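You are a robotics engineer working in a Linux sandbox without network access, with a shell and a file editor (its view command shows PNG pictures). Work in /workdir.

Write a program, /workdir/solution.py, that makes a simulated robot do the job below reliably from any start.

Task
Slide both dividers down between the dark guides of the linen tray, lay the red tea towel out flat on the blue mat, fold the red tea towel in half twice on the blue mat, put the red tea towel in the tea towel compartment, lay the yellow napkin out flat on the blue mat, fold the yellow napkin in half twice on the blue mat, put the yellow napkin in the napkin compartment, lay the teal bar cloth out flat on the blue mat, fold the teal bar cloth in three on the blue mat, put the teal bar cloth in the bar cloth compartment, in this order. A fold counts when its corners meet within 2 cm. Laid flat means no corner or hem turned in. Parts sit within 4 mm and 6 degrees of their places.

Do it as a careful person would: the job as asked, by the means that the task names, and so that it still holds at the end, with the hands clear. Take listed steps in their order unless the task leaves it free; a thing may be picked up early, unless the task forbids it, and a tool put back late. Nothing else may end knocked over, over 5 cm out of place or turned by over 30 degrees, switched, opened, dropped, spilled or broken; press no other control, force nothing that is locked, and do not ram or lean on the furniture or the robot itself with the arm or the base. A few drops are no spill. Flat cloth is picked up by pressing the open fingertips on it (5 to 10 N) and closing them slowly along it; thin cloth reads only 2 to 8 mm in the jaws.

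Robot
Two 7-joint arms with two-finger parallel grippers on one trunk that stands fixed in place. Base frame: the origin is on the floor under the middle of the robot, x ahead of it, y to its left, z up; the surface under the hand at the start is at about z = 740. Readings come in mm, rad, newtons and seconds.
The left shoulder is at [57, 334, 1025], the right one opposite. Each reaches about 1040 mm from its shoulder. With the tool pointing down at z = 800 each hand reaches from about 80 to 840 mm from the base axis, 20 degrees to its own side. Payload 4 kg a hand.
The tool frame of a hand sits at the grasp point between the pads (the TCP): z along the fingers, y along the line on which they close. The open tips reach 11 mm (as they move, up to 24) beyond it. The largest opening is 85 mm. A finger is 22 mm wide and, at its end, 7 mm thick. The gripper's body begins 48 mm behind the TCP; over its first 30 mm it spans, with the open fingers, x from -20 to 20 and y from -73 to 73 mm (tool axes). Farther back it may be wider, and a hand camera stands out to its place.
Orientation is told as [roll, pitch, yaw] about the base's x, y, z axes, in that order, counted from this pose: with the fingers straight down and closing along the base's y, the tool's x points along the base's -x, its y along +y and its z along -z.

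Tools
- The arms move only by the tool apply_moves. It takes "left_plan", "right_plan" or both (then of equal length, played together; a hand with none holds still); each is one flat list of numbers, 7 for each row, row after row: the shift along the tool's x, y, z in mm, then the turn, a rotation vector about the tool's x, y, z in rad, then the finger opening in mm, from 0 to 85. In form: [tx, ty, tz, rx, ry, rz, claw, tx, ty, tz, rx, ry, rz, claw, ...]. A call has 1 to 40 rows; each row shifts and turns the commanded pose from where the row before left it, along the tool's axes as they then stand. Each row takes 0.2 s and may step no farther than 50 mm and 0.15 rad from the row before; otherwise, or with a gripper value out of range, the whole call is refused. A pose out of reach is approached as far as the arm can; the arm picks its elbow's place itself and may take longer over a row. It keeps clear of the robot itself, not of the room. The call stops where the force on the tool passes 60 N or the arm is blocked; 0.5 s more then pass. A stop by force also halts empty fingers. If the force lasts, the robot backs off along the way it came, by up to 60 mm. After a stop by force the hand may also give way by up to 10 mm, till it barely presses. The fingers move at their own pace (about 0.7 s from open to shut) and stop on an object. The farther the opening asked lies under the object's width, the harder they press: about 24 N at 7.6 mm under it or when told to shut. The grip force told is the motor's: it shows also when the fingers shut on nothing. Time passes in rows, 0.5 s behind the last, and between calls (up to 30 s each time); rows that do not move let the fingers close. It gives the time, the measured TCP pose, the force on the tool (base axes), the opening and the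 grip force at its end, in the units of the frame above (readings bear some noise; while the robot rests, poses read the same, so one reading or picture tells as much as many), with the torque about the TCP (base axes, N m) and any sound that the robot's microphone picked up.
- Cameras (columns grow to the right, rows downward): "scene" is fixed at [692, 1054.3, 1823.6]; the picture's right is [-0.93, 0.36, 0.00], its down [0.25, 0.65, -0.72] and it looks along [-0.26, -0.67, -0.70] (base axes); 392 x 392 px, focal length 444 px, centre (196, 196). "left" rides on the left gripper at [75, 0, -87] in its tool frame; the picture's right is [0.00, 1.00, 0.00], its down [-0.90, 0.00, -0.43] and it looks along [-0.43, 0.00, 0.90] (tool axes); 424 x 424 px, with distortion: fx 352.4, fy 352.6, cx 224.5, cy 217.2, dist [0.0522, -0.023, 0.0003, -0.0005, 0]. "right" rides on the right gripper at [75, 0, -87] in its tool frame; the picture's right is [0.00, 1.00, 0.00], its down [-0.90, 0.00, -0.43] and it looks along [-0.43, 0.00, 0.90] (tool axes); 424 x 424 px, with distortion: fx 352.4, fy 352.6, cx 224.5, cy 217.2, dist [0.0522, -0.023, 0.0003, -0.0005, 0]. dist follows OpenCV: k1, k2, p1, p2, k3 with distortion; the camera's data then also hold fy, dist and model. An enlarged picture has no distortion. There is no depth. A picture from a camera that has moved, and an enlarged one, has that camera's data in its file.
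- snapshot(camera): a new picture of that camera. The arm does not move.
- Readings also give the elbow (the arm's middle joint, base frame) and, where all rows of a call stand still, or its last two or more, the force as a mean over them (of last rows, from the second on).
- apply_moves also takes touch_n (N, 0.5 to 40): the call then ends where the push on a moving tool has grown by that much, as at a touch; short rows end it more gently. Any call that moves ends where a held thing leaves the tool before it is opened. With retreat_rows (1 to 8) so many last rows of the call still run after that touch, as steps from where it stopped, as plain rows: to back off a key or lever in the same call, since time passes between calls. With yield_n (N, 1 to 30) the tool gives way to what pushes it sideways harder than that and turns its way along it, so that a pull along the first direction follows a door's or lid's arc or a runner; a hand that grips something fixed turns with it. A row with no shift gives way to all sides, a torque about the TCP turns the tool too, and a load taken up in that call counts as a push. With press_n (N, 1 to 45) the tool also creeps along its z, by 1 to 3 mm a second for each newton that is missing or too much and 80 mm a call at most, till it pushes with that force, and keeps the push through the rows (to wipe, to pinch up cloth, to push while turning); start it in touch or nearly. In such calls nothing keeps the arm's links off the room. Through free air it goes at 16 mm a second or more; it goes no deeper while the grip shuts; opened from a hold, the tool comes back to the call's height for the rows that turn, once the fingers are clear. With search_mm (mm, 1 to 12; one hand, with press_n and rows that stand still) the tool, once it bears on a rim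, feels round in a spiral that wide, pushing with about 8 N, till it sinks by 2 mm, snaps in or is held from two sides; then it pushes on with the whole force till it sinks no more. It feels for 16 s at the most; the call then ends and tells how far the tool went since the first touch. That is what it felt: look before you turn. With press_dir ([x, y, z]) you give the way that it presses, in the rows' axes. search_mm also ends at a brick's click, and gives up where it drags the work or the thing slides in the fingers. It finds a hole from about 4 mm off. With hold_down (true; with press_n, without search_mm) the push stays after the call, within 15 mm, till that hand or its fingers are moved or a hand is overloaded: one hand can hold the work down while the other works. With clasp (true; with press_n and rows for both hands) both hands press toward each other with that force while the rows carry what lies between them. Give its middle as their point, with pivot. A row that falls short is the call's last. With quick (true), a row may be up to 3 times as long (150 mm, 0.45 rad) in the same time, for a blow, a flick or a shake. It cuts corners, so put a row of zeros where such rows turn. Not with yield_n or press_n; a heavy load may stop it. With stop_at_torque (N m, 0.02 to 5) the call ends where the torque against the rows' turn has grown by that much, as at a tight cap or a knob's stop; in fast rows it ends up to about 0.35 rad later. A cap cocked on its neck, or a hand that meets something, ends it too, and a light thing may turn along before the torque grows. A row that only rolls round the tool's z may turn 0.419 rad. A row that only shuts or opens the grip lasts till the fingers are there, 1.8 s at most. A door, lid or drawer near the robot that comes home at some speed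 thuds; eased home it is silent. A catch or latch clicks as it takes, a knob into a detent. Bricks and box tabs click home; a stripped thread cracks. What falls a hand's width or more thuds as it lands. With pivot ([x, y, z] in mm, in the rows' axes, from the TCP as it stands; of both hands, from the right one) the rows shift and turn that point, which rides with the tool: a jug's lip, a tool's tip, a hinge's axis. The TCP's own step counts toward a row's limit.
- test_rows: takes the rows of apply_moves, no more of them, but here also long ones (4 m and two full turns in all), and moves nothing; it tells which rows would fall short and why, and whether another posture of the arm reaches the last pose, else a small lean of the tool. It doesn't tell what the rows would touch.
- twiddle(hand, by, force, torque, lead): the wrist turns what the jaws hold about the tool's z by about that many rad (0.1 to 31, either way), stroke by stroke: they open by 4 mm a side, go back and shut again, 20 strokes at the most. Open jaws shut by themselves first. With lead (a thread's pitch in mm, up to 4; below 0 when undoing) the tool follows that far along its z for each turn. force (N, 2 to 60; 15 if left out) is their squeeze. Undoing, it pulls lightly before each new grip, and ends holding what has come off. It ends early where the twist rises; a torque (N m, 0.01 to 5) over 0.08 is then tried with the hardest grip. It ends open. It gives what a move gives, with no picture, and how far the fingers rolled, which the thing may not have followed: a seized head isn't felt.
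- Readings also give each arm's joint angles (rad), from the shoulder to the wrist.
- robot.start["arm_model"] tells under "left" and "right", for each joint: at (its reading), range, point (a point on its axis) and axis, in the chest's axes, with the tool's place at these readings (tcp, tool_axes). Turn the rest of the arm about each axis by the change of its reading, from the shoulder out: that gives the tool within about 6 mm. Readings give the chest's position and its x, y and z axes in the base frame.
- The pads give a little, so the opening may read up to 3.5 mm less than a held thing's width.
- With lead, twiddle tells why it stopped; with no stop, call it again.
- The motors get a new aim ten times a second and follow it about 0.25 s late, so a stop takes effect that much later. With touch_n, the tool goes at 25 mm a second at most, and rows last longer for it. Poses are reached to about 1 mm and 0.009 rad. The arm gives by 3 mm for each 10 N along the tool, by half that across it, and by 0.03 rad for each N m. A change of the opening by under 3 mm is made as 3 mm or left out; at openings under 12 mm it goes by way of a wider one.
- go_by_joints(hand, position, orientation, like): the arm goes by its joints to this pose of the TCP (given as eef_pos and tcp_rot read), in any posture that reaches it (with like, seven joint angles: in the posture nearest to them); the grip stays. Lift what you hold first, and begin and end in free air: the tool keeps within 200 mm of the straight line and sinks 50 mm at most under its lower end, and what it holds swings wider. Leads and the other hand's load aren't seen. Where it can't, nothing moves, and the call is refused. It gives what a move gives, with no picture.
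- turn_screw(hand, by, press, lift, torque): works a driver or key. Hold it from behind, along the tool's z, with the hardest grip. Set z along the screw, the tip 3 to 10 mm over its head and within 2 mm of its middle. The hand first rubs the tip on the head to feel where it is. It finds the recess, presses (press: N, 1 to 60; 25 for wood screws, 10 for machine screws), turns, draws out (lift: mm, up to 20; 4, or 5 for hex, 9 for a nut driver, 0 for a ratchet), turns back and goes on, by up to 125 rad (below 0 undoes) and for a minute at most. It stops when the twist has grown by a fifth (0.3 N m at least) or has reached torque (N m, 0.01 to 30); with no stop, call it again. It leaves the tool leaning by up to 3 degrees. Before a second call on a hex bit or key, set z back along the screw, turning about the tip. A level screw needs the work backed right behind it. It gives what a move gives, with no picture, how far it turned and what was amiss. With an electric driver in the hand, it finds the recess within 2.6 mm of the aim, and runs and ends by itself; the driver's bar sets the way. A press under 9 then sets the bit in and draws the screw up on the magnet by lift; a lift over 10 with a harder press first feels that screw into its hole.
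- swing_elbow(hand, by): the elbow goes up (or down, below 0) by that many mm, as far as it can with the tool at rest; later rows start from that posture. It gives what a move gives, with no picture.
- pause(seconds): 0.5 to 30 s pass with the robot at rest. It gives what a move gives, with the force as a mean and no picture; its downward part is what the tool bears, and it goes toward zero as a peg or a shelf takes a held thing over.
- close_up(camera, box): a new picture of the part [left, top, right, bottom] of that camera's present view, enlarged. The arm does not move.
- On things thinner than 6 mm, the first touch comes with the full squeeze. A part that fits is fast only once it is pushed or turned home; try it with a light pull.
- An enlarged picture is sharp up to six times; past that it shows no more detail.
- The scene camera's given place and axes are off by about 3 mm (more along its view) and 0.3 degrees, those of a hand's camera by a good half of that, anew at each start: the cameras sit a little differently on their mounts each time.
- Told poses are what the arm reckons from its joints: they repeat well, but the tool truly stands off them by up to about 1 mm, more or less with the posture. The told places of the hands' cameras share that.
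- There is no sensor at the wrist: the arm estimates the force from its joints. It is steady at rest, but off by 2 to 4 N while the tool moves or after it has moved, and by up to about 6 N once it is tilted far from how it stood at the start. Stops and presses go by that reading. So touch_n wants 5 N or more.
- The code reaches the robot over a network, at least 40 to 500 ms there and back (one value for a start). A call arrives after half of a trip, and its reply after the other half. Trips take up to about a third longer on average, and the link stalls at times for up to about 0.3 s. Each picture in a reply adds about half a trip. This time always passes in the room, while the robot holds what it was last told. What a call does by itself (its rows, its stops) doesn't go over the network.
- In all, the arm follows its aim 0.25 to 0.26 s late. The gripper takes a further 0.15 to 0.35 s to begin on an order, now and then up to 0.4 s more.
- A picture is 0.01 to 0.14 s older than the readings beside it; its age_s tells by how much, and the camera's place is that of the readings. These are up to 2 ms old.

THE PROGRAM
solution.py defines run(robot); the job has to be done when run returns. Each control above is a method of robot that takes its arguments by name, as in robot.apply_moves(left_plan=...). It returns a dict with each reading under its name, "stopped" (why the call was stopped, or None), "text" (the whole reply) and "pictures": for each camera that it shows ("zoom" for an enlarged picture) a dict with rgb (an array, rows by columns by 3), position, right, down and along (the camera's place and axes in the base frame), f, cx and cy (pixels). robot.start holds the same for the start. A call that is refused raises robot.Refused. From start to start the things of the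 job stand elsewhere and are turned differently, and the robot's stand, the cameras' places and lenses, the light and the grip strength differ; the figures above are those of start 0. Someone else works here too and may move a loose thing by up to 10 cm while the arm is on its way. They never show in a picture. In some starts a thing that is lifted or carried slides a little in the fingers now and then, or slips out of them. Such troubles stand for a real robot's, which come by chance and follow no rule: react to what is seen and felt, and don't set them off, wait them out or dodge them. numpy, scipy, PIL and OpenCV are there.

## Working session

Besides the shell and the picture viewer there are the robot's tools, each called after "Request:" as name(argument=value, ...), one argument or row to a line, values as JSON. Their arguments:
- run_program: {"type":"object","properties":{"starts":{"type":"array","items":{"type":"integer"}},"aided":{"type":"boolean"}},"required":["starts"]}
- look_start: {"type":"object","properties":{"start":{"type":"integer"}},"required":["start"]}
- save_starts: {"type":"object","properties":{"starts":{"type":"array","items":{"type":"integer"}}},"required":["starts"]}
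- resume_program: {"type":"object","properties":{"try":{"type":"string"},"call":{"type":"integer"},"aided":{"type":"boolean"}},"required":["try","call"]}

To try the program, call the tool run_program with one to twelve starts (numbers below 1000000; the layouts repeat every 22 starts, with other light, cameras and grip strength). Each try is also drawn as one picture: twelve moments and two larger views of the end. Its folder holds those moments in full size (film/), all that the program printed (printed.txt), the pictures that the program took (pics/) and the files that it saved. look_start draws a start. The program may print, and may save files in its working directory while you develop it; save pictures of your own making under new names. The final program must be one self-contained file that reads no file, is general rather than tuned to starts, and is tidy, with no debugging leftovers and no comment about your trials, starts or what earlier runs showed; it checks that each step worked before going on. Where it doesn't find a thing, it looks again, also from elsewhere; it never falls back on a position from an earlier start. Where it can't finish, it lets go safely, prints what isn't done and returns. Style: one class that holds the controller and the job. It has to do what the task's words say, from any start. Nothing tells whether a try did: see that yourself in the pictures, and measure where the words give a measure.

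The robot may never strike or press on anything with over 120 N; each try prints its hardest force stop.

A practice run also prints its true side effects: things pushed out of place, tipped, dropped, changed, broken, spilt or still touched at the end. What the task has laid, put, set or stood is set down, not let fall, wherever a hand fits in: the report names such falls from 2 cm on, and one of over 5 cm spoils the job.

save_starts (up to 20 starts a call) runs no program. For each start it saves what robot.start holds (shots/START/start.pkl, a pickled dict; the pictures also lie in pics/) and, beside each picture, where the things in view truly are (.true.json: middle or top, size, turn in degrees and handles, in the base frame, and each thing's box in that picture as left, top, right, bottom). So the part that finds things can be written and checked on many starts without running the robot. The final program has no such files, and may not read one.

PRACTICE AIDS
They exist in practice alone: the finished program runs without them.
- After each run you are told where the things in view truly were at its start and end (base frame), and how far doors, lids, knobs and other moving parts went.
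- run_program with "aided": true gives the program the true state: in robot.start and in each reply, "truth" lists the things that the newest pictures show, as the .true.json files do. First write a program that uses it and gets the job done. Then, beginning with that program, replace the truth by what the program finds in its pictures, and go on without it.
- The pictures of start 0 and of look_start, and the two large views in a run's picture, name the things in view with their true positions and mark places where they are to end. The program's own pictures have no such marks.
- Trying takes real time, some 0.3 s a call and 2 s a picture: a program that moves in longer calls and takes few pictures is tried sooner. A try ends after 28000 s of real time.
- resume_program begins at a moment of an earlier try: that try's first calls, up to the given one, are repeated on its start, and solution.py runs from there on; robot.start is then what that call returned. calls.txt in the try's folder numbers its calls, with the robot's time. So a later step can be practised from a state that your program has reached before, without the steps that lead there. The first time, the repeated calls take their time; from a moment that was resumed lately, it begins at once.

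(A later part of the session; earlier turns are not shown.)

```bash
cd /workdir/dev; cat p2_core.py; cat puts2.py; cat dbg.py
```

```text
class LinenJob:
    def __init__(self, robot):
        self.robot = robot
        self.reading = robot.start
        self.grip = {hand: 85.0 for hand in HANDS}
        self.mount = {hand: np.zeros(6) for hand in HANDS}
        self.mat = np.array([440., 0.])
        self.mat_turn = 0.0
        self.level = 742.0
        self.tray = self.tray_as_shown = None
        self.obstacles = []
        self.variant = {}
        self.random = np.random.default_rng(0)

    # ------------------------------------------------------------------ moving

    def pose(self, hand):
        axes = Rotation.from_euler("xyz", self.reading[hand + "_tcp_rot"]).as_matrix() @ DOWN
        up = -axes[:, 2]
        pose = pose_at(self.reading[hand + "_eef_pos"], 0, 0, unit(up[:2]) * np.arctan2(np.hypot(*up[:2]), up[2]))
        pose[:3] = self.reading[hand + "_eef_pos"] - TIP * up
        closing = DOWN @ axes_of(pose).T @ axes[:, 1]
        joints = self.reading[hand + "_joint angles"]
        by_joint = bearing(wrist_of(hand, pose)) + SIDE[hand] * (np.pi - joints[6] - np.pi * round(joints[4] / np.pi))
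        pose[3] = by_joint + wrapped(bearing(closing) - np.pi / 2 - by_joint)
        return pose

    def poses(self, hands=HANDS):
        return {hand: self.pose(hand) for hand in hands}

    def force(self, hand):
        return np.array(self.reading.get(hand + "_mean force", self.reading[hand + "_force"]))

    def width(self, hand):
        return self.reading[hand + "_gripper_width"]

    def play(self, path, grips=None, **options):
        """Play a list of poses for one or both hands, one row each.  True if it was played to its end."""
        lead = self.path_through(path[:1], 45)[:-1]
        if grips is not None:
            grips = np.pad(np.broadcast_to(grips, len(path)), (len(lead), 0), "edge")
        path = lead + path
        for first in range(0, len(path), 40):
            plans = {}
            for hand in path[0]:
                rows, last = [], self.pose(hand)
                for number, poses in enumerate(path[first:first + 40], first):
                    axes, then = axes_of(last), axes_of(poses[hand])
                    shift = poses[hand][:3] - TIP * then[:, 2] - last[:3] + TIP * axes[:, 2]
                    if grips is not None:
                        self.grip[hand] = grips[number]
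                    rows += [*axes.T @ shift, *Rotation.from_matrix(axes.T @ then).as_rotvec(), self.grip[hand]]
                    last = poses[hand]
                plans[hand + "_plan"] = [float(value) for value in rows]
            self.reading = self.robot.apply_moves(**plans, **options)
            if self.reading["stopped"] or "out of reach" in self.reading["text"]:
                return False
        return True

    def path_through(self, stations, step=44.0):
        """Evenly paced rows from where the hands are, straight from station to station."""
        path = [self.poses(stations[0])]
        for station in stations:
            last = path[-1]
            count = 1
            for hand, pose in station.items():
                change, twist = pose - last[hand], 1 + 0.17 * max(pose[4:] @ pose[4:], last[hand][4:] @ last[hand][4:])
                count = max(count, int(np.ceil(max(np.linalg.norm(change[:3]) / step, twist * np.linalg.norm(change[3:]) / 0.135))))
            path += [{hand: last[hand] + (station[hand] - last[hand]) * (k + 1) / count for hand in station} for k in range(count)]
        return path[1:]

    def move(self, *stations, grip=None, step=44.0, **options):
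        return self.play(self.path_through(stations, step), grip, **options)

    def nudge(self, hands, by, **options):
        return self.move({hand: shifted(self.pose(hand), by) for hand in hands}, **options)

    def set_fingers(self, hands, *openings, **options):
        self.play([self.poses(hands)] * len(openings), openings, **options)

    def rest_pose(self, hand):
        return pose_at((400, SIDE[hand] * 400 + SIDE[hand] * max(0, SIDE[hand] * self.mat[1])), self.level + 300, SIDE[hand] * OUTWARD)

    def route(self, goals):
        """Rows to the goals, clear of the table's things and of each other; a hand with no goal makes way."""
        safe = self.level + 95
        now = self.poses()
        rest = {hand: self.rest_pose(hand) for hand in HANDS}
        raised = {hand: at_height(pose, max(pose[2], safe)) for hand, pose in now.items()}

        def parted(poses):
            apart = 30 * unit(poses["left"][:2] - poses["right"][:2]) + [0, 110]
            return {hand: shifted(pose, SIDE[hand] * apart) for hand, pose in poses.items()}

        options = []
        for end in [dict(raised, **goals), dict(rest, **goals)] if len(goals) == 1 else [goals]:
            over = {hand: at_height(pose, max(pose[2], safe)) for hand, pose in end.items()}
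            for detour in ([], [parted(raised)], [parted(over)], [parted(raised), parted(over)], [parted(raised), rest, parted(over)]):
                stations = [raised] + detour + [over, end]
                kept = [s for s, last in zip(stations, [now] + stations) if max(np.abs(s[h] - last[h]).max() for h in HANDS) > 0.01]
                path = self.path_through(kept or [now])
                excess = np.array([faults(poses, 45) for poses in path])
                risk = (excess[:, -1] ** 2).sum() / 150 + np.maximum(excess[:, :-1] - 15, 0).sum() / 30
                options.append((risk + len(path), path))
                if risk < 1:
                    break
        return min(options, key=lambda option: option[0])[1]

    def travel(self, goals, grip=None):
        """Take the hands to their goals, by way of their rest poses if need be.  True once they are there."""
        if grip is not None:
            self.grip.update(dict.fromkeys(goals, grip))
        for again in (False, True):
            if again:
                self.nudge(HANDS, [0, 0, 20])
                for hand in HANDS:
                    self.move({hand: shifted(self.pose(hand), [0, SIDE[hand] * 120])})
                self.move({hand: self.rest_pose(hand) for hand in HANDS})
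            path = self.route(goals)
            if not self.play(path) and not self.reading["stopped"]:
                self.move(path[-1])
            if all(np.linalg.norm(self.pose(hand)[:3] - goal[:3]) < 5 for hand, goal in goals.items()):
                return True
        return False

    def go_by_joints(self, hand, pose, like):
        axes = axes_of(pose)
        self.reading = self.robot.go_by_joints(hand=hand, position=(pose[:3] - TIP * axes[:, 2]).tolist(),
                                               orientation=Rotation.from_matrix(axes @ DOWN).as_euler("xyz").tolist(), like=list(like))

    def take_posture(self, hand):
        """Bring an arm to its own side, elbow up, with the wrist well clear of its stops."""
        self.go_by_joints(hand, self.rest_pose(hand), [-0.2, 0.2, 0., 1.55, 0., 1.4, -1.57])

    def unwind(self):
        """Put right an arm that has wound itself round, by way of a pose with shoulder and wrist straight."""
        for hand in HANDS:
            if np.abs(self.reading[hand + "_joint angles"][0:5:2]).max() > 1.6:
                self.travel({hand: self.rest_pose(hand) for hand in HANDS}, 85)
                tips = SHOULDER[hand] + [(FOREARM + HAND) * np.sin(2.2), 0, UPPER_ARM + (FOREARM + HAND) * np.cos(2.2)]
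                straight = pose_at(tips, tips[2], SIDE[hand] * OUTWARD, (2.2 - np.pi, 0))
                self.move({hand: straight})
                self.go_by_joints(hand, straight, [0., 0., 0., 2.2, 0., 0., -1.57])
                self.take_posture(hand)

    # ------------------------------------------------------------------ seeing

    def develop(self, pic, camera):
        """A picture with its tints, its part that no finger hides, and its camera's true place."""
        pic = dict(pic, camera=camera, tint=tint_of(pic["rgb"]), clear=np.ones(pic["rgb"].shape[:2], np.uint8))
        pic["clear"][[0, -1]] = pic["clear"][:, [0, -1]] = 0
        if camera in HANDS:
            pose = self.pose(camera)
            for way in (1, -1):
                pad = self.width(camera) / 2 - 2
                finger = [(x, way * y, z) for x in (-14, 14) for y, z in ((pad, 0), (pad + 16, 0), (pad, -45), (pad + 45, -50))]
                pixels = project(pic, pose[:3] + np.array(finger) @ axes_of(pose).T)
                cv2.fillConvexPoly(pic["clear"], cv2.convexHull(np.round(pixels).astype(np.int32)), 0)
            pic = self.remounted(pic, self.mount[camera])
        return pic

    @staticmethod
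    def remounted(pic, error):
        axes = np.array([pic["right"], pic["down"], pic["along"]]).T
        right, down, along = (axes @ Rotation.from_rotvec(error[3:] / 1000).as_matrix()).T
        return dict(pic, position=pic["position"] + axes @ error[:3], right=right, down=down, along=along)

    def picture(self, camera):
        return self.develop(self.robot.snapshot(camera=camera)["pictures"][camera], camera)

    def view_poses(self, hands, middle, apart=130.0, height=330.0):
        """Poses high over a place, from which each camera looks in from its hand's own side."""
        return eased({hand: pose_at(middle + [0, SIDE[hand] * apart], self.level + height, SIDE[hand] * OUTWARD) for hand in hands})[0]

    def mat_rim(self, pic, reach):
        """Points of the mat's rim in a picture, as lines of sight in the camera's axes, and their sides."""
        sights, sides = [], []
        across = np.arange(-reach, reach + 0.1, 0.25)
        for side in range(4):
            out = heading(self.mat_turn + side * np.pi / 2)
            depth, length = MAT_SIZE[side % 2] / 2, MAT_SIZE[1 - side % 2] / 2
            feet = self.mat + depth * out + np.arange(10 - length, length - 9, 8)[:, None] * normal(out)
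            tint, seen = sample(pic, feet[:, None] + across[:, None] * out, self.level)
            blue = tint[..., :2] @ MAT_TINT / (MAT_TINT @ MAT_TINT)
            odd = np.abs(cross(tint[..., :2], unit(MAT_TINT))).max(1)
            inner, outer = blue[:, :8].mean(1), blue[:, -8:].mean(1)
            good = seen.all(1) & (np.abs(inner - 1) < 0.2) & (np.abs(outer) < 0.2) & (odd < 0.08)
            share = (blue > (inner * 0.55 + outer * 0.45)[:, None]).mean(1)
            rim = feet[good] + (2 * share[good, None] - 1) * reach * out
            rays = np.c_[rim, np.full(len(rim), self.level)] - pic["position"]
            sights.append(rays @ np.array([pic["right"], pic["down"], pic["along"]]).T)
            sides += [side] * len(rim)
        return np.vstack(sights), np.array(sides, int)

    def fit_mat(self, pics):
        """Fit the mat's place, and how each hand's camera sits on its mount, to the mat's rim."""
        for reach in (14, 5):
            rims = [self.mat_rim(self.remounted(pic, self.mount[pic["camera"]]), reach) for pic in pics]

            def misfit(x):
                errors = [x[3:4] / 3, x[4:] / np.tile([0.5] * 3 + [0.8] * 3, 2)]
                for pic, (sights, sides) in zip(pics, rims):
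                    cam = self.remounted(pic, x[4:].reshape(2, 6)[HANDS.index(pic["camera"])])
                    rays = sights @ np.array([cam["right"], cam["down"], cam["along"]])
                    out = heading(x[2] / 1000 + sides * np.pi / 2).T
                    from_outside = out @ (cam["position"][:2] - x[:2]) > MAT_SIZE[sides % 2] / 2
                    drop = self.level - 2 * from_outside - cam["position"][2]
                    points = cam["position"][:2] + rays[:, :2] * (drop / rays[:, 2])[:, None]
                    blur = x[3] * drop / 400
                    errors.append((((points - x[:2]) * out).sum(1) - MAT_SIZE[sides % 2] / 2 - blur) / 1.5)
                return np.concatenate(errors)

            if len(set(np.concatenate([sides for _, sides in rims]))) < 3:
                return False
            guess = np.r_[self.mat, self.mat_turn * 1000, 0, self.mount["left"], self.mount["right"]]
            x = optimize.least_squares(misfit, guess, loss="soft_l1").x
            self.mat, self.mat_turn = x[:2], x[2] / 1000
            self.mount = dict(zip(HANDS, x[4:].reshape(2, 6)))
        return True

    def feel_level(self):
        """Learn the mat's height by setting both hands' fingertips on it."""
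        poses = {hand: pose_at(self.mat + [0, SIDE[hand] * 90], self.level + 25, SIDE[hand] * OUTWARD) for hand in HANDS}
        self.travel(poses, 20)
        self.set_fingers(HANDS, *[20] * 14, press_n=8)
        pressed = [self.pose(hand)[2] for hand in HANDS if self.force(hand)[2] > 5]
        if pressed:
            self.level = min(pressed) + 0.5

    def find_mat(self):
        """Find the mat, and use its rim to learn how the hands' cameras really sit."""
        places = grid((500, 0), (400, 800), 2.0)
        pics = [self.picture(camera) for camera in ("scene",) + HANDS]
        for _ in range(4):
            patches = [patch_of(pic, "blue", places, self.level)[0] for pic in pics]
            blue = np.any([np.zeros(places.shape[:2], bool)] + [p for p in patches if p is not None], 0)
            if blue.any():
                middle, size, turn = cv2.minAreaRect(places[blue].astype(np.float32))
                self.mat, self.mat_turn = np.array(middle), wrapped(np.radians(turn), np.pi / 2)
                if np.abs(np.sort(size) - MAT_SIZE).max() < 25:
                    break
            self.travel(self.view_poses(HANDS, self.mat))
            pics = [self.picture(hand) for hand in HANDS]
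        else:
            raise Stuck("the blue mat is not to be seen")
        self.feel_level()
        pics = []
        for x, y, height, yaw in ((130, 215, 105, 1.5), (40, 130, 285, 1.0), (-110, 225, 105, 0.5), (-40, 170, 285, 1.5)):
            poses = {hand: pose_at(self.mat + [x, SIDE[hand] * y], self.level + height, SIDE[hand] * yaw * np.pi) for hand in HANDS}
            self.travel(eased(poses)[0], 85)
            pics += [self.picture(hand) for hand in HANDS]
        if not self.fit_mat(pics):
            raise Stuck("the rim of the blue mat is not to be seen")

    def on_mat(self, points, margin=0.0):
        along = heading(self.mat_turn)
        return (np.abs((points - self.mat) @ np.c_[along, normal(along)]) < MAT_SIZE / 2 + margin).all(-1)

    def shape_in(self, pics, colour, middle):
        """A cloth's outline where all the pictures agree on it, or None."""
        places = grid(middle, 300)
        views = [(pic, *patch_of(pic, colour, places, self.level + 2)) for pic in pics]
        views = [view for view in views if view[1] is not None]
        if not views:
            return None
        seen = np.any([seen for _, _, seen in views], 0)
        mask = seen & np.all([patch | ~ndimage.binary_erosion(seen, iterations=3) for _, patch, seen in views], 0)
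        mask &= np.any([patch for _, patch, _ in views], 0)
        if mask.sum() < 1000:
            return None
        mask = main_part(mask, mask)
        seen[[0, -1]] = seen[:, [0, -1]] = False
< truncated lines 273-303 >
...]['pic']; pic['tint'] = tint_of(pic['rgb']); P = np.array(T['own_corners'])
    st = pickle.load(open(d + '/state.pkl' if os.path.exists(d + '/state.pkl') else f"/workdir/runs/063_start{d.split('start')[1]}/state.pkl", 'rb')); tray = st['tray']
    low, high = CLOTHS[colour]['compartment']; mid = tray[:2] + (low + high) / 2 * heading(tray[3])
    places = grid(mid, (120, 170)); tint, seen = sample(pic, places, 742 + 12)
    inside = (places - tray[:2]) @ box_axes(tray)[:2, :2]
    within = (np.abs(inside) < INSIDE / 2 + 6).all(-1) & seen
    sure = colour_masks(tint, colour)[1] & seen
    wood = np.zeros(3); red, blue, light = np.moveaxis(tint, 2, 0)
    maybe = {'red': (blue > -0.17) & (light > np.median(light[sure]) - 0.3), 'yellow': (blue < -0.58) & (red < -0.4 * blue), 'teal': red < -0.13}[colour]
    patch = ndimage.binary_fill_holes(ndimage.binary_closing(sure | maybe & within & (distance_to(sure) < 26), iterations=2))
    patch = main_part(ndimage.binary_opening(patch, np.ones((15, 15))), sure)
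    outline = outline_of(patch, places); q, m = quad_of(outline)
    size = np.array(CLOTHS[colour]['size']) / ([1, 3] if colour == 'teal' else 2)
    ex = np.sort(cv2.minAreaRect(outline.astype(np.float32))[1]) - np.sort(size)
    ins = inside[patch]; beyond = max(low - ins[:, 0].min(), ins[:, 0].max() - high, np.abs(ins[:, 1]).max() - INSIDE[1] / 2)
    blunt = np.array([np.linalg.norm(outline - k, axis=1).min() for k in LinenJob.facing(q, -LEFTWARD)])
    rows.append((spread, f"{d[-3:]} {colour[0]} {spread:4.0f} wood {wood[:2].round(2)} area {100 * (patch.sum() / size.prod() - 1):5.1f} misfit {m:4.1f} excess {ex.round()} beyond {beyond:.0f} blunt {blunt.round()}"))
    px = project(pic, np.dstack([places, np.full(places.shape[:2], 754.)])).astype(np.float32) - .5
    im = np.clip(cv2.remap(pic['rgb'], px, None, cv2.INTER_CUBIC) * 1.3, 0, 255).astype(np.uint8)
    for p in outline[::3]: u = p - places[0, 0]; im[int(u[0]), int(u[1])] = (0, 255, 255)
    cv2.putText(im, f'{d[-3:]} {spread:.0f}', (5, 20), 0, .7, (255, 255, 255), 2); ims.append((spread, im))
for r in sorted(rows): print(r[1])
tile([im for _, im in sorted(ims, key=lambda x: x[0])], 6)
"""Logging wrapper around the job class (development only)."""
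import os, time, pickle, traceback, functools
import numpy as np
import job
from job import *
np.set_printoptions(precision=2, suppress=True, linewidth=200)
def short(v):
        if 'outline' in v: return f"<shape area {v['area']} whole {v['whole']} mid {np.round(v['middle'])}>"
        if 'rgb' in v: return '<pic>'
        return '{' + ', '.join(f'{k}: {short(x)}' for k, x in v.items()) + '}'
    if isinstance(v, (list, tuple)): return '[' + ', '.join(short(x) for x in v[:8]) + ']'
    if isinstance(v, (float, np.floating)): return f'{v:.2f}'
    return str(v)
class Spy:
    def __init__(s, robot, owner): s._r = robot; s._o = owner; s.start = robot.start; s.Refused = robot.Refused; s.calls = 0
    def __getattr__(s, name):
        f = getattr(s._r, name)
        def call(**kw):
            s.calls += 1
            try: r = f(**kw)
            except s.Refused as e:
                s._o.log('REFUSED', name, e); raise
            if r.get('pictures') and r.get('truth'): s._o.truth = r['truth']
            if name not in ('snapshot', 'close_up'):
                notes = [l[:170] for l in r['text'].split('\n') if not l.startswith(('left_', 'right_', 'time_s', 'chest', 'every row')) and 'joints allow' not in l]
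                n = max([len(kw.get(h + '_plan', [])) // 7 for h in HANDS])
                hs = [h for h in HANDS if h + '_plan' in kw or kw.get('hand') == h]
                st = [f"{h[0]}{np.round(r[h + '_eef_pos']).astype(int)} w{r[h + '_gripper_width']} F{np.round(r[h + '_force'], 1)} j{np.round(r[h + '_joint angles'], 1)}" for h in hs if h + '_eef_pos' in r]
                if 'time_s' in r: s._o.now = r['time_s']
                s._o.log('    .', name[:5], n, {k: v for k, v in kw.items() if k in ('touch_n', 'press_n', 'quick', 'yield_n', 'search_mm')} or '', *st, *notes)
            return r
        return call
TRACE = "choose_corner take_tip do_cloth is_put_away hang_up take_corner hand_over trace_hem lay_out open_in_air find_cloth scoop lift_in_half fold_end_over fold_in_three carry_strip slide carry find_mat fetch drag_out lay_by_two stretch pinch look_at_mat spread fold fold_over give_up_hold put_away fit_divider tray_at dividers_in take_divider stand_divider turn_on_edge slide_in is_seated tray_has_moved".split()
class Debug(LinenJob):
    def __init__(s, robot):
        s.t0 = time.time(); s.now = 0; s.truth = robot.start.get('truth'); s.nshot = 0; s.depth = 0; s.stack = []
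        super().__init__(Spy(robot, s))
        for name in dir(LinenJob):
            if name in TRACE: setattr(s, name, s.traced(name, getattr(s, name)))
    def traced(s, name, f):
        def g(*a, **k):
            s.log('>', name, *[short(x[0] if isinstance(x, list) and x and isinstance(x[0], dict) else x) for x in a]); s.stack.append(name)
            try: r = f(*a, **k)
            finally: s.stack.pop()
            if name == 'look_at_mat' and r:
                s.log('  T', s.true(a[0], True))
                with open(f'look{s.nshot:03d}.pkl', 'wb') as fh: pickle.dump(dict(colour=a[0], shape={k: v for k, v in r.items() if k != 'pic'}, truth=s.true(a[0]), level=s.level, mat=s.mat, shots=(s.nshot - 1, s.nshot)), fh)
            if name == 'look_at_mat' and r:
                q, m = quad_of(r['outline']); s.log('  Q', np.round(q).astype(int).tolist(), 'sides', np.round(np.linalg.norm(q - np.roll(q, 1, 0), axis=1)), 'misfit %.1f' % m, 'blunt', np.array([np.linalg.norm(r['outline'] - c, axis=1).min() for c in q]).round(1))
            elif r is not None: s.log('<', name, short(r))
            return r
        return g
    def true(s, name, brief=False):
        r = [t for t in s.truth or [] if name in t['name']]
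        if not r: return None
        return (r[0].get('lies_open'), r[0].get('top_z'), np.array(r[0]['own_corners']).astype(int).tolist()) if brief else r[0]
    def log(s, *a):
        with open('log.txt', 'a') as f: print(f"[{getattr(getattr(s, 'robot', None), 'calls', 0):3d} {s.now:5.0f} {time.time() - s.t0:4.0f}]", *a, file=f)
    def develop(s, pic, camera):
        out = super().develop(pic, camera); s.nshot += 1
        with open(f"shot{s.nshot:03d}_{s.stack[-1] if s.stack else ''}.pkl", 'wb') as f:
            pickle.dump(dict(pic={k: v for k, v in out.items() if k != 'tint'}, truth=s.truth, level=s.level, mat=s.mat, pose={h: s.pose(h) for h in HANDS}), f)
        return out
def start_number(): return int(os.getcwd().split('start')[-1].split('_')[0])
def guarded(c, f):
    try: f()
    except Exception as e:
        c.log('EXC', traceback.format_exc()); print('EXC', repr(e))

def save_state(c):
    with open('state.pkl', 'wb') as f: pickle.dump({k: getattr(c, k) for k in ('mat', 'mat_turn', 'level', 'mount', 'tray', 'obstacles')}, f)
def load_state(c, run):
    c.__dict__.update({k: v for k, v in pickle.load(open(f'/workdir/runs/{run}/state.pkl', 'rb')).items() if k != 'tray_in_scene'}); c.tray_as_shown = c.tray

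def peek(c, tag, cams):
    import cv2
    ims = []
    for cam in cams:
        r = c.robot.snapshot(camera=cam); ims.append(cv2.resize(r['pictures'][cam]['rgb'], (424, 424)))
    c.npeek = getattr(c, 'npeek', 0) + 1
    if len(cams) == 1 and cams[0] in HANDS:
        p = r['pictures'][cams[0]]; u = np.array([p['right'][2], p['down'][2]])
        if np.linalg.norm(u) > .45: ims = [np.ascontiguousarray(np.rot90(ims[0], int(np.round(np.arctan2(u[0], -u[1]) / (np.pi / 2)))))]
    im = np.clip(np.vstack(ims) * 1.3, 0, 255).astype(np.uint8); cv2.putText(im, tag, (5, 20), 0, .7, (255, 255, 255), 2)
    cv2.imwrite(f'peek{c.npeek:02d}.png', im[..., ::-1])

def zoom(c, hand, P, tag, half=55, yaw=None, lean=0.5, height=60):
    """Close look at point P from a slant."""
    import cv2
    yaw = SIDE[hand] * OUTWARD if yaw is None else yaw
    cam = -heading(yaw)
    pose = pose_at(np.asarray(P[:2]) + cam * 75, c.level + height, yaw, lean * cam)
    c.travel(eased({hand: pose})[0], 85)
    r = c.robot.snapshot(camera=hand); pic = r['pictures'][hand]
    u = project(pic, np.array([P[0], P[1], c.level + 5.]))
    s = half * pic['f'] / np.linalg.norm(pic['position'] - [P[0], P[1], c.level])
    M = np.array([[2 * s / 424, 0, u[0] - s], [0, 2 * s / 424, u[1] - s]])
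    im = cv2.warpAffine(pic['rgb'], M, (424, 424), flags=cv2.WARP_INVERSE_MAP | cv2.INTER_CUBIC)
    c.npeek = getattr(c, 'npeek', 0) + 1
    im = np.clip(im * 1.3, 0, 255).astype(np.uint8); cv2.putText(im, tag, (5, 25), 0, .9, (255, 255, 255), 2)
    cv2.imwrite(f'peek{c.npeek:02d}.png', im[..., ::-1])
def corners(c, colour, cam='scene'):
    c.robot.snapshot(camera=cam); return np.array(c.true(colour)['own_corners'])
def shear(q):
    a = q[1] - q[0] + q[2] - q[3]; b = q[3] - q[0] + q[2] - q[1]; return np.degrees(np.arcsin(unit(a[:2]) @ unit(b[:2])))
def report(c, colour, tag):
    s = c.look_at_mat(colour); T = c.true(colour); P = np.array(T['own_corners']); q = quad_of(s['outline'])[0]
    d = np.linalg.norm(P[:, None, :2] - P[None, :, :2], axis=2)
    c.log('RES', tag, P.astype(int).tolist(), 'top', T['top_z'], 'open', T['lies_open'], 'shear %.1f' % shear(q) if T['lies_open'] > .7 else np.sort(d + 999 * np.eye(4), 1)[:, 0].round() if T['lies_open'] > .4 else d.max().round())
    return q
def pk(c, colour, tag, cams=HANDS): peek(c, tag, cams); c.log('PK', tag, c.true(colour, True), c.width('left'), c.width('right'))
X, Y = np.array([1., 0]), np.array([0, 1.])
def truth_setup(c, robot):
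    def rect(t): return cv2.boxPoints((tuple(t['centre'][:2]), tuple(t['size'][:2]), t['yaw']))
    T = {t['name']: t for t in robot.start['truth']}
    c.obstacles = [rect(T[k]) for k in ('divider rest',) if k in T] + [rect(t) for t in robot.start['truth'] if t['name'] == 'bamboo divider']
    for h in HANDS: c.take_posture(h)
    c.find_mat(); c.tray = c.tray_as_shown = np.r_[c.mat + [85, -420], 764, 0, 0, 0]; save_state(c)
def final(c, colour):
    c.travel(c.view_poses(['right'], c.compartment(colour), 30, 200), 85); pk(c, colour, 'view', ['right'])
    P = np.array(c.true(colour)['own_corners']); c.log('RES put', P.astype(int).tolist(), np.linalg.norm(P[:, None, :2] - P[None, :, :2], axis=2).max().round(), np.linalg.norm(P[:, None] - P[None], axis=2).max().round())
def hooks(c, colour, tags):
    def hook(tag):
        step = c.stack[0] if c.stack else ''
        if (step, tag) in tags or tag in tags: pk(c, colour, step[:5] + ' ' + tag, ['right' if step == 'carry' else 'left'])
        return True
    c.hook = hook

def local(c, hand):
    P = np.array(c.true(c.colour)['own_corners']); p = c.pose(hand); L = (P - p[:3]) @ axes_of(p); k = np.linalg.norm(L, axis=1).argmin()
    return f"{hand[0]} w{c.width(hand)} c{k} {np.round(L[k]).astype(int).tolist()}"
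def air_hooks(c, colour, peeks=('at tip', 'enter', 'down')):
    c.colour = colour
    def hook(tag, *a):
        if tag == 'view':
            with open(f'view{c.nshot:03d}.pkl', 'wb') as f: pickle.dump(a, f)
        elif tag == 'tip':
            P = np.array(c.true(colour)['own_corners']); k = np.linalg.norm(P - a[0], axis=1).argmin()
            c.log('RES tip', a[0].round(), 'c%d' % k, 'err', (a[0] - P[k]).round(), 'miss %.1f mf %.2f cost %.2f risk %.2f turn %.2f' % a[1:], 'z', np.sort(P[:, 2]).round())
        elif tag == 'choice': c.log('RES', tag, *[short(x) for x in a])
        elif tag == 'taut': peek(c, tag, HANDS); c.log('RES taut', short(a[0]), *[local(c, h) for h in HANDS])
        elif tag in ('at tip', 'slid', 'enter', 'over', 'down'):
            cam = a[0] if a else 'scene'
            if tag in peeks: peek(c, tag, [cam])
            elif tag == 'slid':
                c.log('RES slid', c.width(cam), round(c.pose(cam)[1] - c.pose(OTHER[cam])[1])); return True
            else: return True
            c.log('RES', tag, *[local(c, h) for h in (HANDS if tag in ('down', 'over') else [OTHER[cam]] if tag == 'enter' else [cam])], c.true(colour, True))
        return True
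    c.hook = hook


class TimeUp(Exception): pass
def flow_hooks(c, limit, peeks=('at tip', 'down', 'in', 'end')):
    """Hooks for whole-flow batches; no new spreading attempt begins after the limit."""
    def spread_of(P, pairs=False):
        d = np.linalg.norm(P[:, None, :2] - P[None, :, :2], axis=2)
        return np.sort(d + 999 * np.eye(4), 1)[:, 0].round() if pairs else d.max().round()
    def hook(tag, *a):
        colour = c.colour
        if tag == 'view':
            with open(f'view{c.nshot:03d}.pkl', 'wb') as f: pickle.dump(a, f)
        elif tag == 'tip':
            P = np.array(c.true(colour)['own_corners']); k = np.linalg.norm(P - a[0], axis=1).argmin()
            c.log('tip', a[0].round(), 'c%d' % k, 'err', (a[0] - P[k]).round(), 'miss %.1f mf %.2f cost %.2f risk %.2f turn %.2f' % a[1:], 'z', np.sort(P[:, 2]).round())
        elif tag == 'choice': c.log('RES', tag, *[short(x) for x in a])
        elif tag == 'taut': c.log('RES taut', short(a[0]))
        elif tag == 'slid': c.log('slid', c.width(a[0]), round(c.pose(a[0])[1] - c.pose(OTHER[a[0]])[1]))
        elif tag == 'ends': c.log('RES ends', *[short(np.round(x).astype(int).tolist()) for x in a], c.true(colour, True))
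        elif tag == 'held': c.log('RES held', a[0], c.width(a[0]), c.reading[a[0] + '_grasp_force'])
        elif tag == 'put':
            P = np.array(c.true(colour)['own_corners']); c.log('RES put', colour, *[short(x) for x in a], c.true(colour, True), 'spread', spread_of(P))
        elif tag == 'stage':
            T = c.true(colour); P = np.array(T['own_corners']) if T else np.zeros((4, 3))
            c.log('RES stage', colour, a[0] if a[1] is not None else 'none', c.true(colour, True), 'pairs', spread_of(P, True), 'spread', spread_of(P))
        if tag in peeks and c.truth is not None:
            step = c.stack[-1] if tag != 'in' else c.stack[-2]
            cams = [a[0]] if a else HANDS if tag == 'down' else ['right' if step == 'carry' else 'left']
            for cam in cams: peek(c, f'{step[:7]} {tag}', [cam])
            c.log('PK', c.npeek, step, tag, *[local(c, h) for h in cams], c.true(colour, True))
        return True
    c.hook = hook
    inner, do = c.open_in_air, c.do_cloth
    def open_in_air(shape, colour):
        if c.now > limit: raise TimeUp
        return inner(shape, colour)
    def do_cloth(colour):
        c.colour = colour; return do(colour)
    c.open_in_air, c.do_cloth = open_in_air, do_cloth

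def counter(name='/workdir/dev/count.txt'):
    n = int(open(name).read()) if os.path.exists(name) else 0
    open(name, 'w').write(str(n + 1)); return n
def watch_pinch(c, cam):
    inner = c.work_fingers
    def work_fingers(*a):
        inner(*a); peek(c, 'pinched', [cam]); c.log('PK', c.npeek, 'pinched', c.width(OTHER[cam]), c.true(c.colour, True))
    c.work_fingers = work_fingers
```

```bash
cd /workdir/dev; tail -32 p2_core.py; cat p3_tray.py
```

```text
        mask &= np.any([patch for _, patch, _ in views], 0)
        if mask.sum() < 1000:
            return None
        mask = main_part(mask, mask)
        seen[[0, -1]] = seen[:, [0, -1]] = False
        return dict(outline=outline_of(mask, places), area=mask.sum(), middle=places[mask].mean(0),
                    whole=not (mask & ndimage.binary_dilation(~seen, iterations=4)).any())

    def sightings(self, spotted):
        """Rough places of a thing: by the scene camera, then by looking the table over."""
        places = grid((560, self.mat[1]), (360, 680), 3.0)
        for spot in [None] + list(itertools.product((620, 380), (-60, 330, -400, 120, 560))):
            camera = "scene" if spot is None else HANDS[int(self.mat[1] + spot[1] < 0)]
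            if spot is not None:
                self.travel(self.view_poses([camera], np.array([spot[0], self.mat[1] + spot[1]]), 40), 85)
            mask = spotted(self.picture(camera), places)
            if mask is not None:
                yield places[mask].mean(0)

    def look_at_mat(self, colour):
        """The shape of a cloth that lies on the mat, from both hands' cameras; None if it is not there."""
        middle = self.mat
        for _ in range(2):
            self.travel(self.view_poses(HANDS, middle), 85)
            shape = self.shape_in([self.picture(hand) for hand in HANDS], colour, middle)
            if shape is None or not self.on_mat(shape["middle"]):
                return None
            if shape["whole"]:
                break
            middle = shape["middle"]
        return shape


    # ------------------------------------------------------------------ the tray and its dividers

    def tray_patch(self, pic, places):
        """The tray's patch on a grid of places, without narrow things beside it (None without it), and the grid's seen part."""
        patch, seen = patch_of(pic, "bamboo", places, self.level + 46)
        if patch is None:
            return None, seen
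        step = places[1, 0, 0] - places[0, 0, 0]
        core = patch & (distance_to(~patch & seen) * step > 66)
        near = distance_to(core) * step < 96
        return (patch & near if (patch & near).sum() * step ** 2 > 35000 else None), seen & (near | ~patch)

    def tray_in_scene(self):
        """The tray's box as the scene camera shows it."""
        pic, places = self.picture("scene"), grid(self.tray[:2], 400, 2.0)
        patch, seen = self.tray_patch(pic, places)
        views = [view_of(pic, np.zeros_like(seen) if patch is None else patch, seen, places, self.level + 46)]
        boxes = [fit_box(views, self.tray, TRAY, [0, 1, 3], scales) for scales in ((3,), (40, 12, 4))]
        return max(boxes, key=lambda box: (np.abs(off_box(views, box, TRAY)) < 5).sum())

    def tray_has_moved(self):
        corners = box_corners(self.tray_in_scene(), TRAY)
        return all(np.abs(corners - box_corners(box, TRAY)).max() > 22 for box in (self.tray, self.tray_as_shown))

    def in_tray(self, along, height):
        return self.tray[:3] + [*along * heading(self.tray[3]), height - TRAY[2] / 2]

    def tray_at(self, middle):
        """The tray's box from a close look at a place, or None; its dark guides tell which way round it stands."""
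        for _ in range(3):
            places, views, pics, covered = grid(middle, 420), [], [], []
            for shift, yaw in ((-40, -OUTWARD), (40, np.pi - OUTWARD)):
                self.travel(eased({"right": pose_at(middle + [0, shift], self.level + 400, yaw)})[0], 85)
                pics.append(self.picture("right"))
                patch, seen = self.tray_patch(pics[-1], places)
                if patch is None:
                    return None
                views.append(view_of(pics[-1], patch, seen, places, self.level + 46))
                covered.append(places[patch])
            centre, size, turn = cv2.minAreaRect(np.vstack(covered).astype(np.float32))
            tray = np.array([*centre, self.level + 22, np.radians(turn + 90 * (size[0] < size[1])), 0, 0])
            tray = fit_box(views, tray, TRAY, [0, 1, 3], (15, 4))
            if np.linalg.norm(tray[:2] - middle) < 50 and (np.abs(off_box(views, tray, TRAY)) < 3).mean() > 0.6:
                posts = np.array([[slot + a, b] for slot in SLOTS for a in (-7, 7) for b in (-136, 136)]) @ box_axes(tray)[:2, :2].T
                light = [np.median([sample(pic, (tray[:2] + way * posts)[None], tray[2])[0][0, :, 2] for pic in pics]) for way in (1, -1)]
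                return tray + [0, 0, 0, np.pi * (light[0] > light[1]), 0, 0]
            middle = tray[:2]
        return None

    def find_tray(self):
        for middle in self.sightings(lambda pic, places: self.tray_patch(pic, places)[0]):
            self.tray = self.tray_at(middle)
            if self.tray is not None:
                self.tray_as_shown = self.tray_in_scene()
                return
        raise Stuck("the linen tray is not to be seen")

    def strips_in(self, pic, places):
        """The long patches of bamboo outside the tray on a grid of places, and the grid's seen part."""
        tint, seen = sample(pic, places, self.level + 24)
        step = places[1, 0, 0] - places[0, 0, 0]
        off_tray = off_box([(pic["position"], self.level + 24, places.reshape(-1, 2))], self.tray, TRAY).reshape(seen.shape)
        seen &= off_tray > 4 + 4 * step
        yellow = colour_masks(tint, "yellow")[1] & seen & (tint[..., 2] > np.log(60))
        seen &= distance_to(ndimage.binary_opening(yellow)) * step > 30
        bamboo = colour_masks(tint, "bamboo")[0]
        shaded = self.on_mat(places, -20) & (tint[..., 1] < 0.02) & (distance_to(bamboo) * step < 18)
        labels = ndimage.label((bamboo | shaded) & seen, np.ones((3, 3)))[0]
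        long = [k + 1 for k, spans in enumerate(ndimage.find_objects(labels)) if max(s.stop - s.start for s in spans) * step > 60]
        return np.where(np.isin(labels, long), labels, 0), seen

    def dividers_in(self, pics, middle):
        """The boxes of the dividers that the pictures show."""
        places, views, guesses, found = grid(middle, 280, 0.8), [], [], []
        for pic in pics:
            labels, seen = self.strips_in(pic, places)
            views.append(view_of(pic, labels > 0, seen, places, self.level + 24))
            for label in np.unique(labels)[1:]:
                centre, size, turn = cv2.minAreaRect(places[labels == label].astype(np.float32))
                yaw = np.radians(turn + 90 * (size[0] < size[1]))
                if max(size) > 200:
                    guesses += [np.array([*centre + across * normal(heading(yaw)), self.level + z, yaw, 0, roll])
                                for across in np.arange(-(min(size) // 16), min(size) // 16 + 1) * 8
                                for z, roll in ((22, 0), (21, np.pi / 2), (3, np.pi / 2), (16, 1), (16, -1))]

        def worth(box, leeway):
            off = off_box(views, box, DIVIDER)
            return (np.abs(off) < leeway).sum() - 2 * (off < -2 * leeway).sum()

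        while guesses and len(found) < 2:
            guesses.sort(key=lambda box: -worth(box, 4))
            box = max((fit_box(views, box, DIVIDER, list(range(6)), (6, 1.5)) for box in guesses[:6]), key=lambda box: worth(box, 1.5))
            if worth(box, 1.5) < 60 * len(pics):
                break
            if abs(wrapped(box[5], np.pi)) < 0.2 and abs(box[4]) < 0.05:
                upright = np.r_[box[:2], self.level + (20 if self.on_mat(box[:2]) else 24), box[3], 0, 0]
                box = fit_box(views, upright, DIVIDER, [0, 1, 3], (2,))
            slid = box + np.arange(-16, 16.1, 0.5)[:, None] * np.r_[box_axes(box)[:, 0], 0, 0, 0]
            worths = np.array([worth(box, 2) for box in slid])
            box = np.average(slid, 0, np.exp((worths - worths.max()) / 4))
            found.append(box)
            views = without(views, off_box(views, box, DIVIDER) < 3)
        return found

    def find_dividers(self, near):
        """The dividers that are not in the tray, sought first at a place if one is given."""
        def spotted(pic, places):
            labels = self.strips_in(pic, places)[0] * (np.linalg.norm(places - self.mat, axis=2) < 560)
            labels *= places[..., 0] > self.mat[0] - MAT_SIZE[0] / 2
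            return main_part(labels, labels > 0) if labels.any() else None

        for middle in itertools.chain([] if near is None else [near], self.sightings(spotted)):
            for _ in range(2):
                pics = []
                for shift in (-110, 30):
                    self.travel(self.view_poses(HANDS, middle + [shift, 0], 110, 290), 85)
                    pics += [self.picture(hand) for hand in HANDS]
                found = self.dividers_in(pics, middle)
                if not found:
                    break
                if np.linalg.norm(found[0][:2] - middle) < 90:
                    return found
                middle = found[0][:2]
        raise Stuck("a divider is not to be seen")

    @staticmethod
    def lie_of(box):
        """Whether a divider stands on its edge, and its axis that points up."""
        axes = box_axes(box)
        standing = bool(abs(axes[2, 2]) > 0.8)
        up = axes[:, 2 if standing else 1]
        return standing, up * np.sign(up[2])

    @staticmethod
    def holding(hold, centre, yaw, tilt=0.0):
        """The pose of a hand that holds a divider on edge, off its middle and leaning along it."""
        offset, lean = hold
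        return pose_at(centre[:2] + offset * heading(yaw), centre[2] + 2 - offset * tilt, yaw, (lean + tilt) * heading(yaw))

    def plan_hold(self, hand, box, goal, across):
        """How a hand can take a divider from its box to a goal: (cost, hold, pose that takes it, yaw at the goal), or None."""
        standing, up = self.lie_of(box)
        options = sorted((abs(offset) / 130 + abs(lean) + 12 * tip, (offset, lean), tip)
                         for offset, lean, tip in itertools.product((0, 40, -40, 80, -80), (0, 0.2, -0.2, 0.4, -0.4), (0, 0.06, 0.12, 0.2)))
        for (cost, hold, tip), yaw, later in itertools.product(options, yaws_across(hand, box[:2], normal(heading(box[3]))),
                                                               yaws_across(hand, goal[:2], across)):
            side = normal(heading(yaw))
            tip *= np.sign(side @ (SHOULDER[hand] - box[:3])[:2])
            take = shifted(self.holding(hold, box[:3] - 9 * (not standing) * up, yaw, up[:2] @ heading(yaw)),
                           [*22 * tip * side * standing, 0, 0, *side * (tip + np.arcsin(side @ up[:2]) * (not standing))])
            poses = [shifted(pose, [0, 0, z]) for pose in (take, self.holding(hold, goal, later)) for z in (0, 75)]
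            if all(faults({hand: pose}).max() < 6 and wrist_room(hand, pose) > 0.25 for pose in poses):
                return cost, hold, take, later
        return None

    def take_divider(self, hand, box, pose):
        """Grip a divider and draw it up.  True if the hand has it."""
        standing = self.lie_of(box)[0]
        opening, width = (26, DIVIDER[1]) if standing else (56, DIVIDER[2])
        if not self.travel(eased({hand: shifted(pose, [0, 0, 110]), OTHER[hand]: self.rest_pose(OTHER[hand])})[0], opening):
            return False
        pic, places = self.picture(hand), grid(box[:2], 150, 0.8)
        labels, seen = self.strips_in(pic, places)
        if (np.abs(off_box([view_of(pic, labels > 0, seen, places, self.level + 24)], box, DIVIDER)) < 3).sum() < 50:
            return False
        self.move({hand: shifted(pose, [0, 0, 30])})
        if not self.move({hand: pose}, step=6, touch_n=7):
            if self.pose(hand)[2] > pose[2] + 9:
                return False
            self.nudge([hand], [0, 0, 3])
        self.set_fingers([hand], 0)
        if abs(self.width(hand) - width) > 5:
            self.let_go([hand], opening)
            return False
        return self.move({hand: shifted(pose, [0, 0, 45])}, eased({hand: at_height(pose, self.level + 105)})[0], step=25) and self.holds([hand])

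    def bring_divider(self, hand, hold, centre, yaw):
        """Carry the held divider level to a place."""
        now = self.pose(hand)
        first = now[:3] - [*hold[0] * heading(now[3]), 0]
        return self.move(*[eased({hand: self.holding(hold, first + share * (centre - first), now[3] + share * (yaw - now[3]))})[0]
                           for share in np.linspace(0, 1, 2 + int(abs(yaw - now[3]) / 0.5))[1:]])

    def stand_divider(self, hand, hold, spot, yaw):
        """Set the held divider down on its edge."""
        pose = self.holding(hold, spot, yaw)
        if self.bring_divider(hand, hold, spot + [0, 0, 85], yaw) and self.move({hand: shifted(pose, [0, 0, 35])}):
            self.move({hand: shifted(pose, [0, 0, -8])}, step=5, touch_n=8)
            self.set_fingers([hand], 0, 0, 0, press_n=5)
        self.let_go([hand], 30)

    def turn_on_edge(self, giver, offset, spot):
        """Pass a divider that is held flat to the other hand, which takes it by its faces; gives that hand's hold."""
        taker = OTHER[giver]
        centre, along = spot + [0, 0, 90], np.array([1., 0.])
        yaws = {hand: yaws_across(hand, centre[:2], normal(along))[0] for hand in HANDS}
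        grips = {giver: offset * heading(yaws[giver])}
        grips[taker] = grips[giver] - 70 * np.copysign(1, grips[giver] @ along) * along
        ups = {hand: np.array([0, SIDE[hand], 1]) / np.sqrt(2) for hand in HANDS}

        def at(hand, back):
            tips = centre + [*grips[hand], 0] + back * ups[hand]
            return pose_at(tips, tips[2], yaws[hand], (0, SIDE[hand] * np.pi / 4))

        self.set_fingers([taker], 40)
        if not (self.move({giver: at(giver, -5)}) and self.move({taker: at(taker, 150)}, {taker: at(taker, 40)})
                and self.move({taker: at(taker, 2)}, step=6, touch_n=7)):
            return None
        self.set_fingers([taker], 0)
        if not self.holds([taker]):
            return None
        self.set_fingers([giver], 60)
        self.move({giver: at(giver, 150)}, {giver: self.rest_pose(giver)})
        return grips[taker] @ heading(yaws[taker]), 0.0

    def slide_in(self, hold, seat, yaw):
        """Lower the held divider between its guides, one end first.  True if it is home."""
        def at(shift, height, tilt):
            return {"right": self.holding(hold, seat + [*shift * heading(yaw), height], yaw, tilt)}

        if not (self.bring_divider("right", hold, seat + [0, 0, 85], yaw) and self.move(at(-1.5, 62, 0.07))) or self.tray_has_moved():
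            return False
        for first in (-1.5, -5.5):
            self.move(at(first, 39, 0.07), step=5, touch_n=8)
            if self.pose("right")[2] < at(first, 44, 0.07)["right"][2]:
                break
            self.move(at(first, 58, 0.07), at(first - 4, 58, 0.07))
        self.move(at(first, 39, 0.07))
        free = self.force("right")
        for shift in np.arange(first + 1.5, 9, 1.25):
            self.move(at(shift, 39, 0.07))
            if (free - self.force("right"))[:2] @ heading(yaw) > 4:
                break
        shift = (self.pose("right")[:2] - at(0, 39, 0.07)["right"][:2]) @ heading(yaw) - 2.2
        self.move(at(shift, 39, 0.07), at(shift, 24, 0), at(shift, -8, 0), step=5, touch_n=9)
        if self.holds(["right"]):
            self.set_fingers(["right"], 0, 0, 0, press_n=8)
        if self.holds(["right"]) and self.pose("right")[2] > seat[2] + 12:
            self.nudge(["right"], [0, 0, 60], step=25)
            return False
        self.let_go(["right"], 26)
        if not self.is_seated(seat, yaw):
            return False
        self.tray[:2] += np.clip(shift, -3, 3) * heading(yaw)
        return True

    def is_seated(self, seat, yaw):
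        """Feel whether a divider's top edge is level with the rim near both of its ends."""
        for way in (1, -1):
            pose = self.holding((90 * way, 0), seat + [0, 0, DIVIDER[2] / 2 - 2], yaw)
            self.travel(eased({"right": shifted(pose, [0, 0, 45])}, 20)[0], 0)
            missed = self.move(eased({"right": shifted(pose, [0, 0, -7])}, 20)[0], step=5, touch_n=8)
            height = self.pose("right")[2] - pose[2]
            self.nudge(["right"], [0, 0, 50])
            if missed or abs(height) > 4.5:
                return False
        return True

    def fit_divider(self, slot):
        """Bring a divider from wherever it is, and however it lies, between the guides of a slot."""
        spot = np.array([self.mat[0], np.clip(-60, self.mat[1] - 90, self.mat[1] + 90), self.level + 20])
        near = None
        for attempt in range(12):
            if attempt % 4 == 3 or self.tray_has_moved():
                self.find_tray()
            seat, across = self.in_tray(slot, 28), heading(self.tray[3])
            found = self.find_dividers(near)
            if len(found) == 2 and not self.obstacles:
                self.obstacles = [footprint(np.r_[(found[0] + found[1])[:3] / 2, found[0][3], 0, 0], np.array([180, 100, 20]))]
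            box = min(found, key=lambda box: box[0] + 200 * (not self.lie_of(box)[0]))
            near, standing = box[:2], self.lie_of(box)[0]
            errands = [("right", seat, 0)] * standing + [("left", spot, 1), ("right", spot, 1.1)]
            plans = [(plan[0] + price, hand, goal, *plan[1:]) for hand, goal, price in errands
                     for plan in [self.plan_hold(hand, box, goal, across)] if plan]
            if not plans:
                raise Stuck("a divider is out of reach")
            _, hand, goal, hold, pose, yaw = min(plans, key=lambda plan: plan[0])
            if not self.take_divider(hand, box, pose):
                continue
            if not standing:
                hold, hand = self.turn_on_edge(hand, hold[0], spot), OTHER[hand]
                yaw = yaws_across(hand, spot[:2], across)[0]
                if hold is None:
                    self.give_up_hold(HANDS)
                    near = spot[:2]
                    continue
            if goal is seat and self.slide_in(hold, seat, yaw):
                return
            near = None
            if self.holds([hand]):
                self.stand_divider(hand, hold, spot, yaw)
                near = spot[:2]
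        raise Stuck("a divider does not go between its guides")
```

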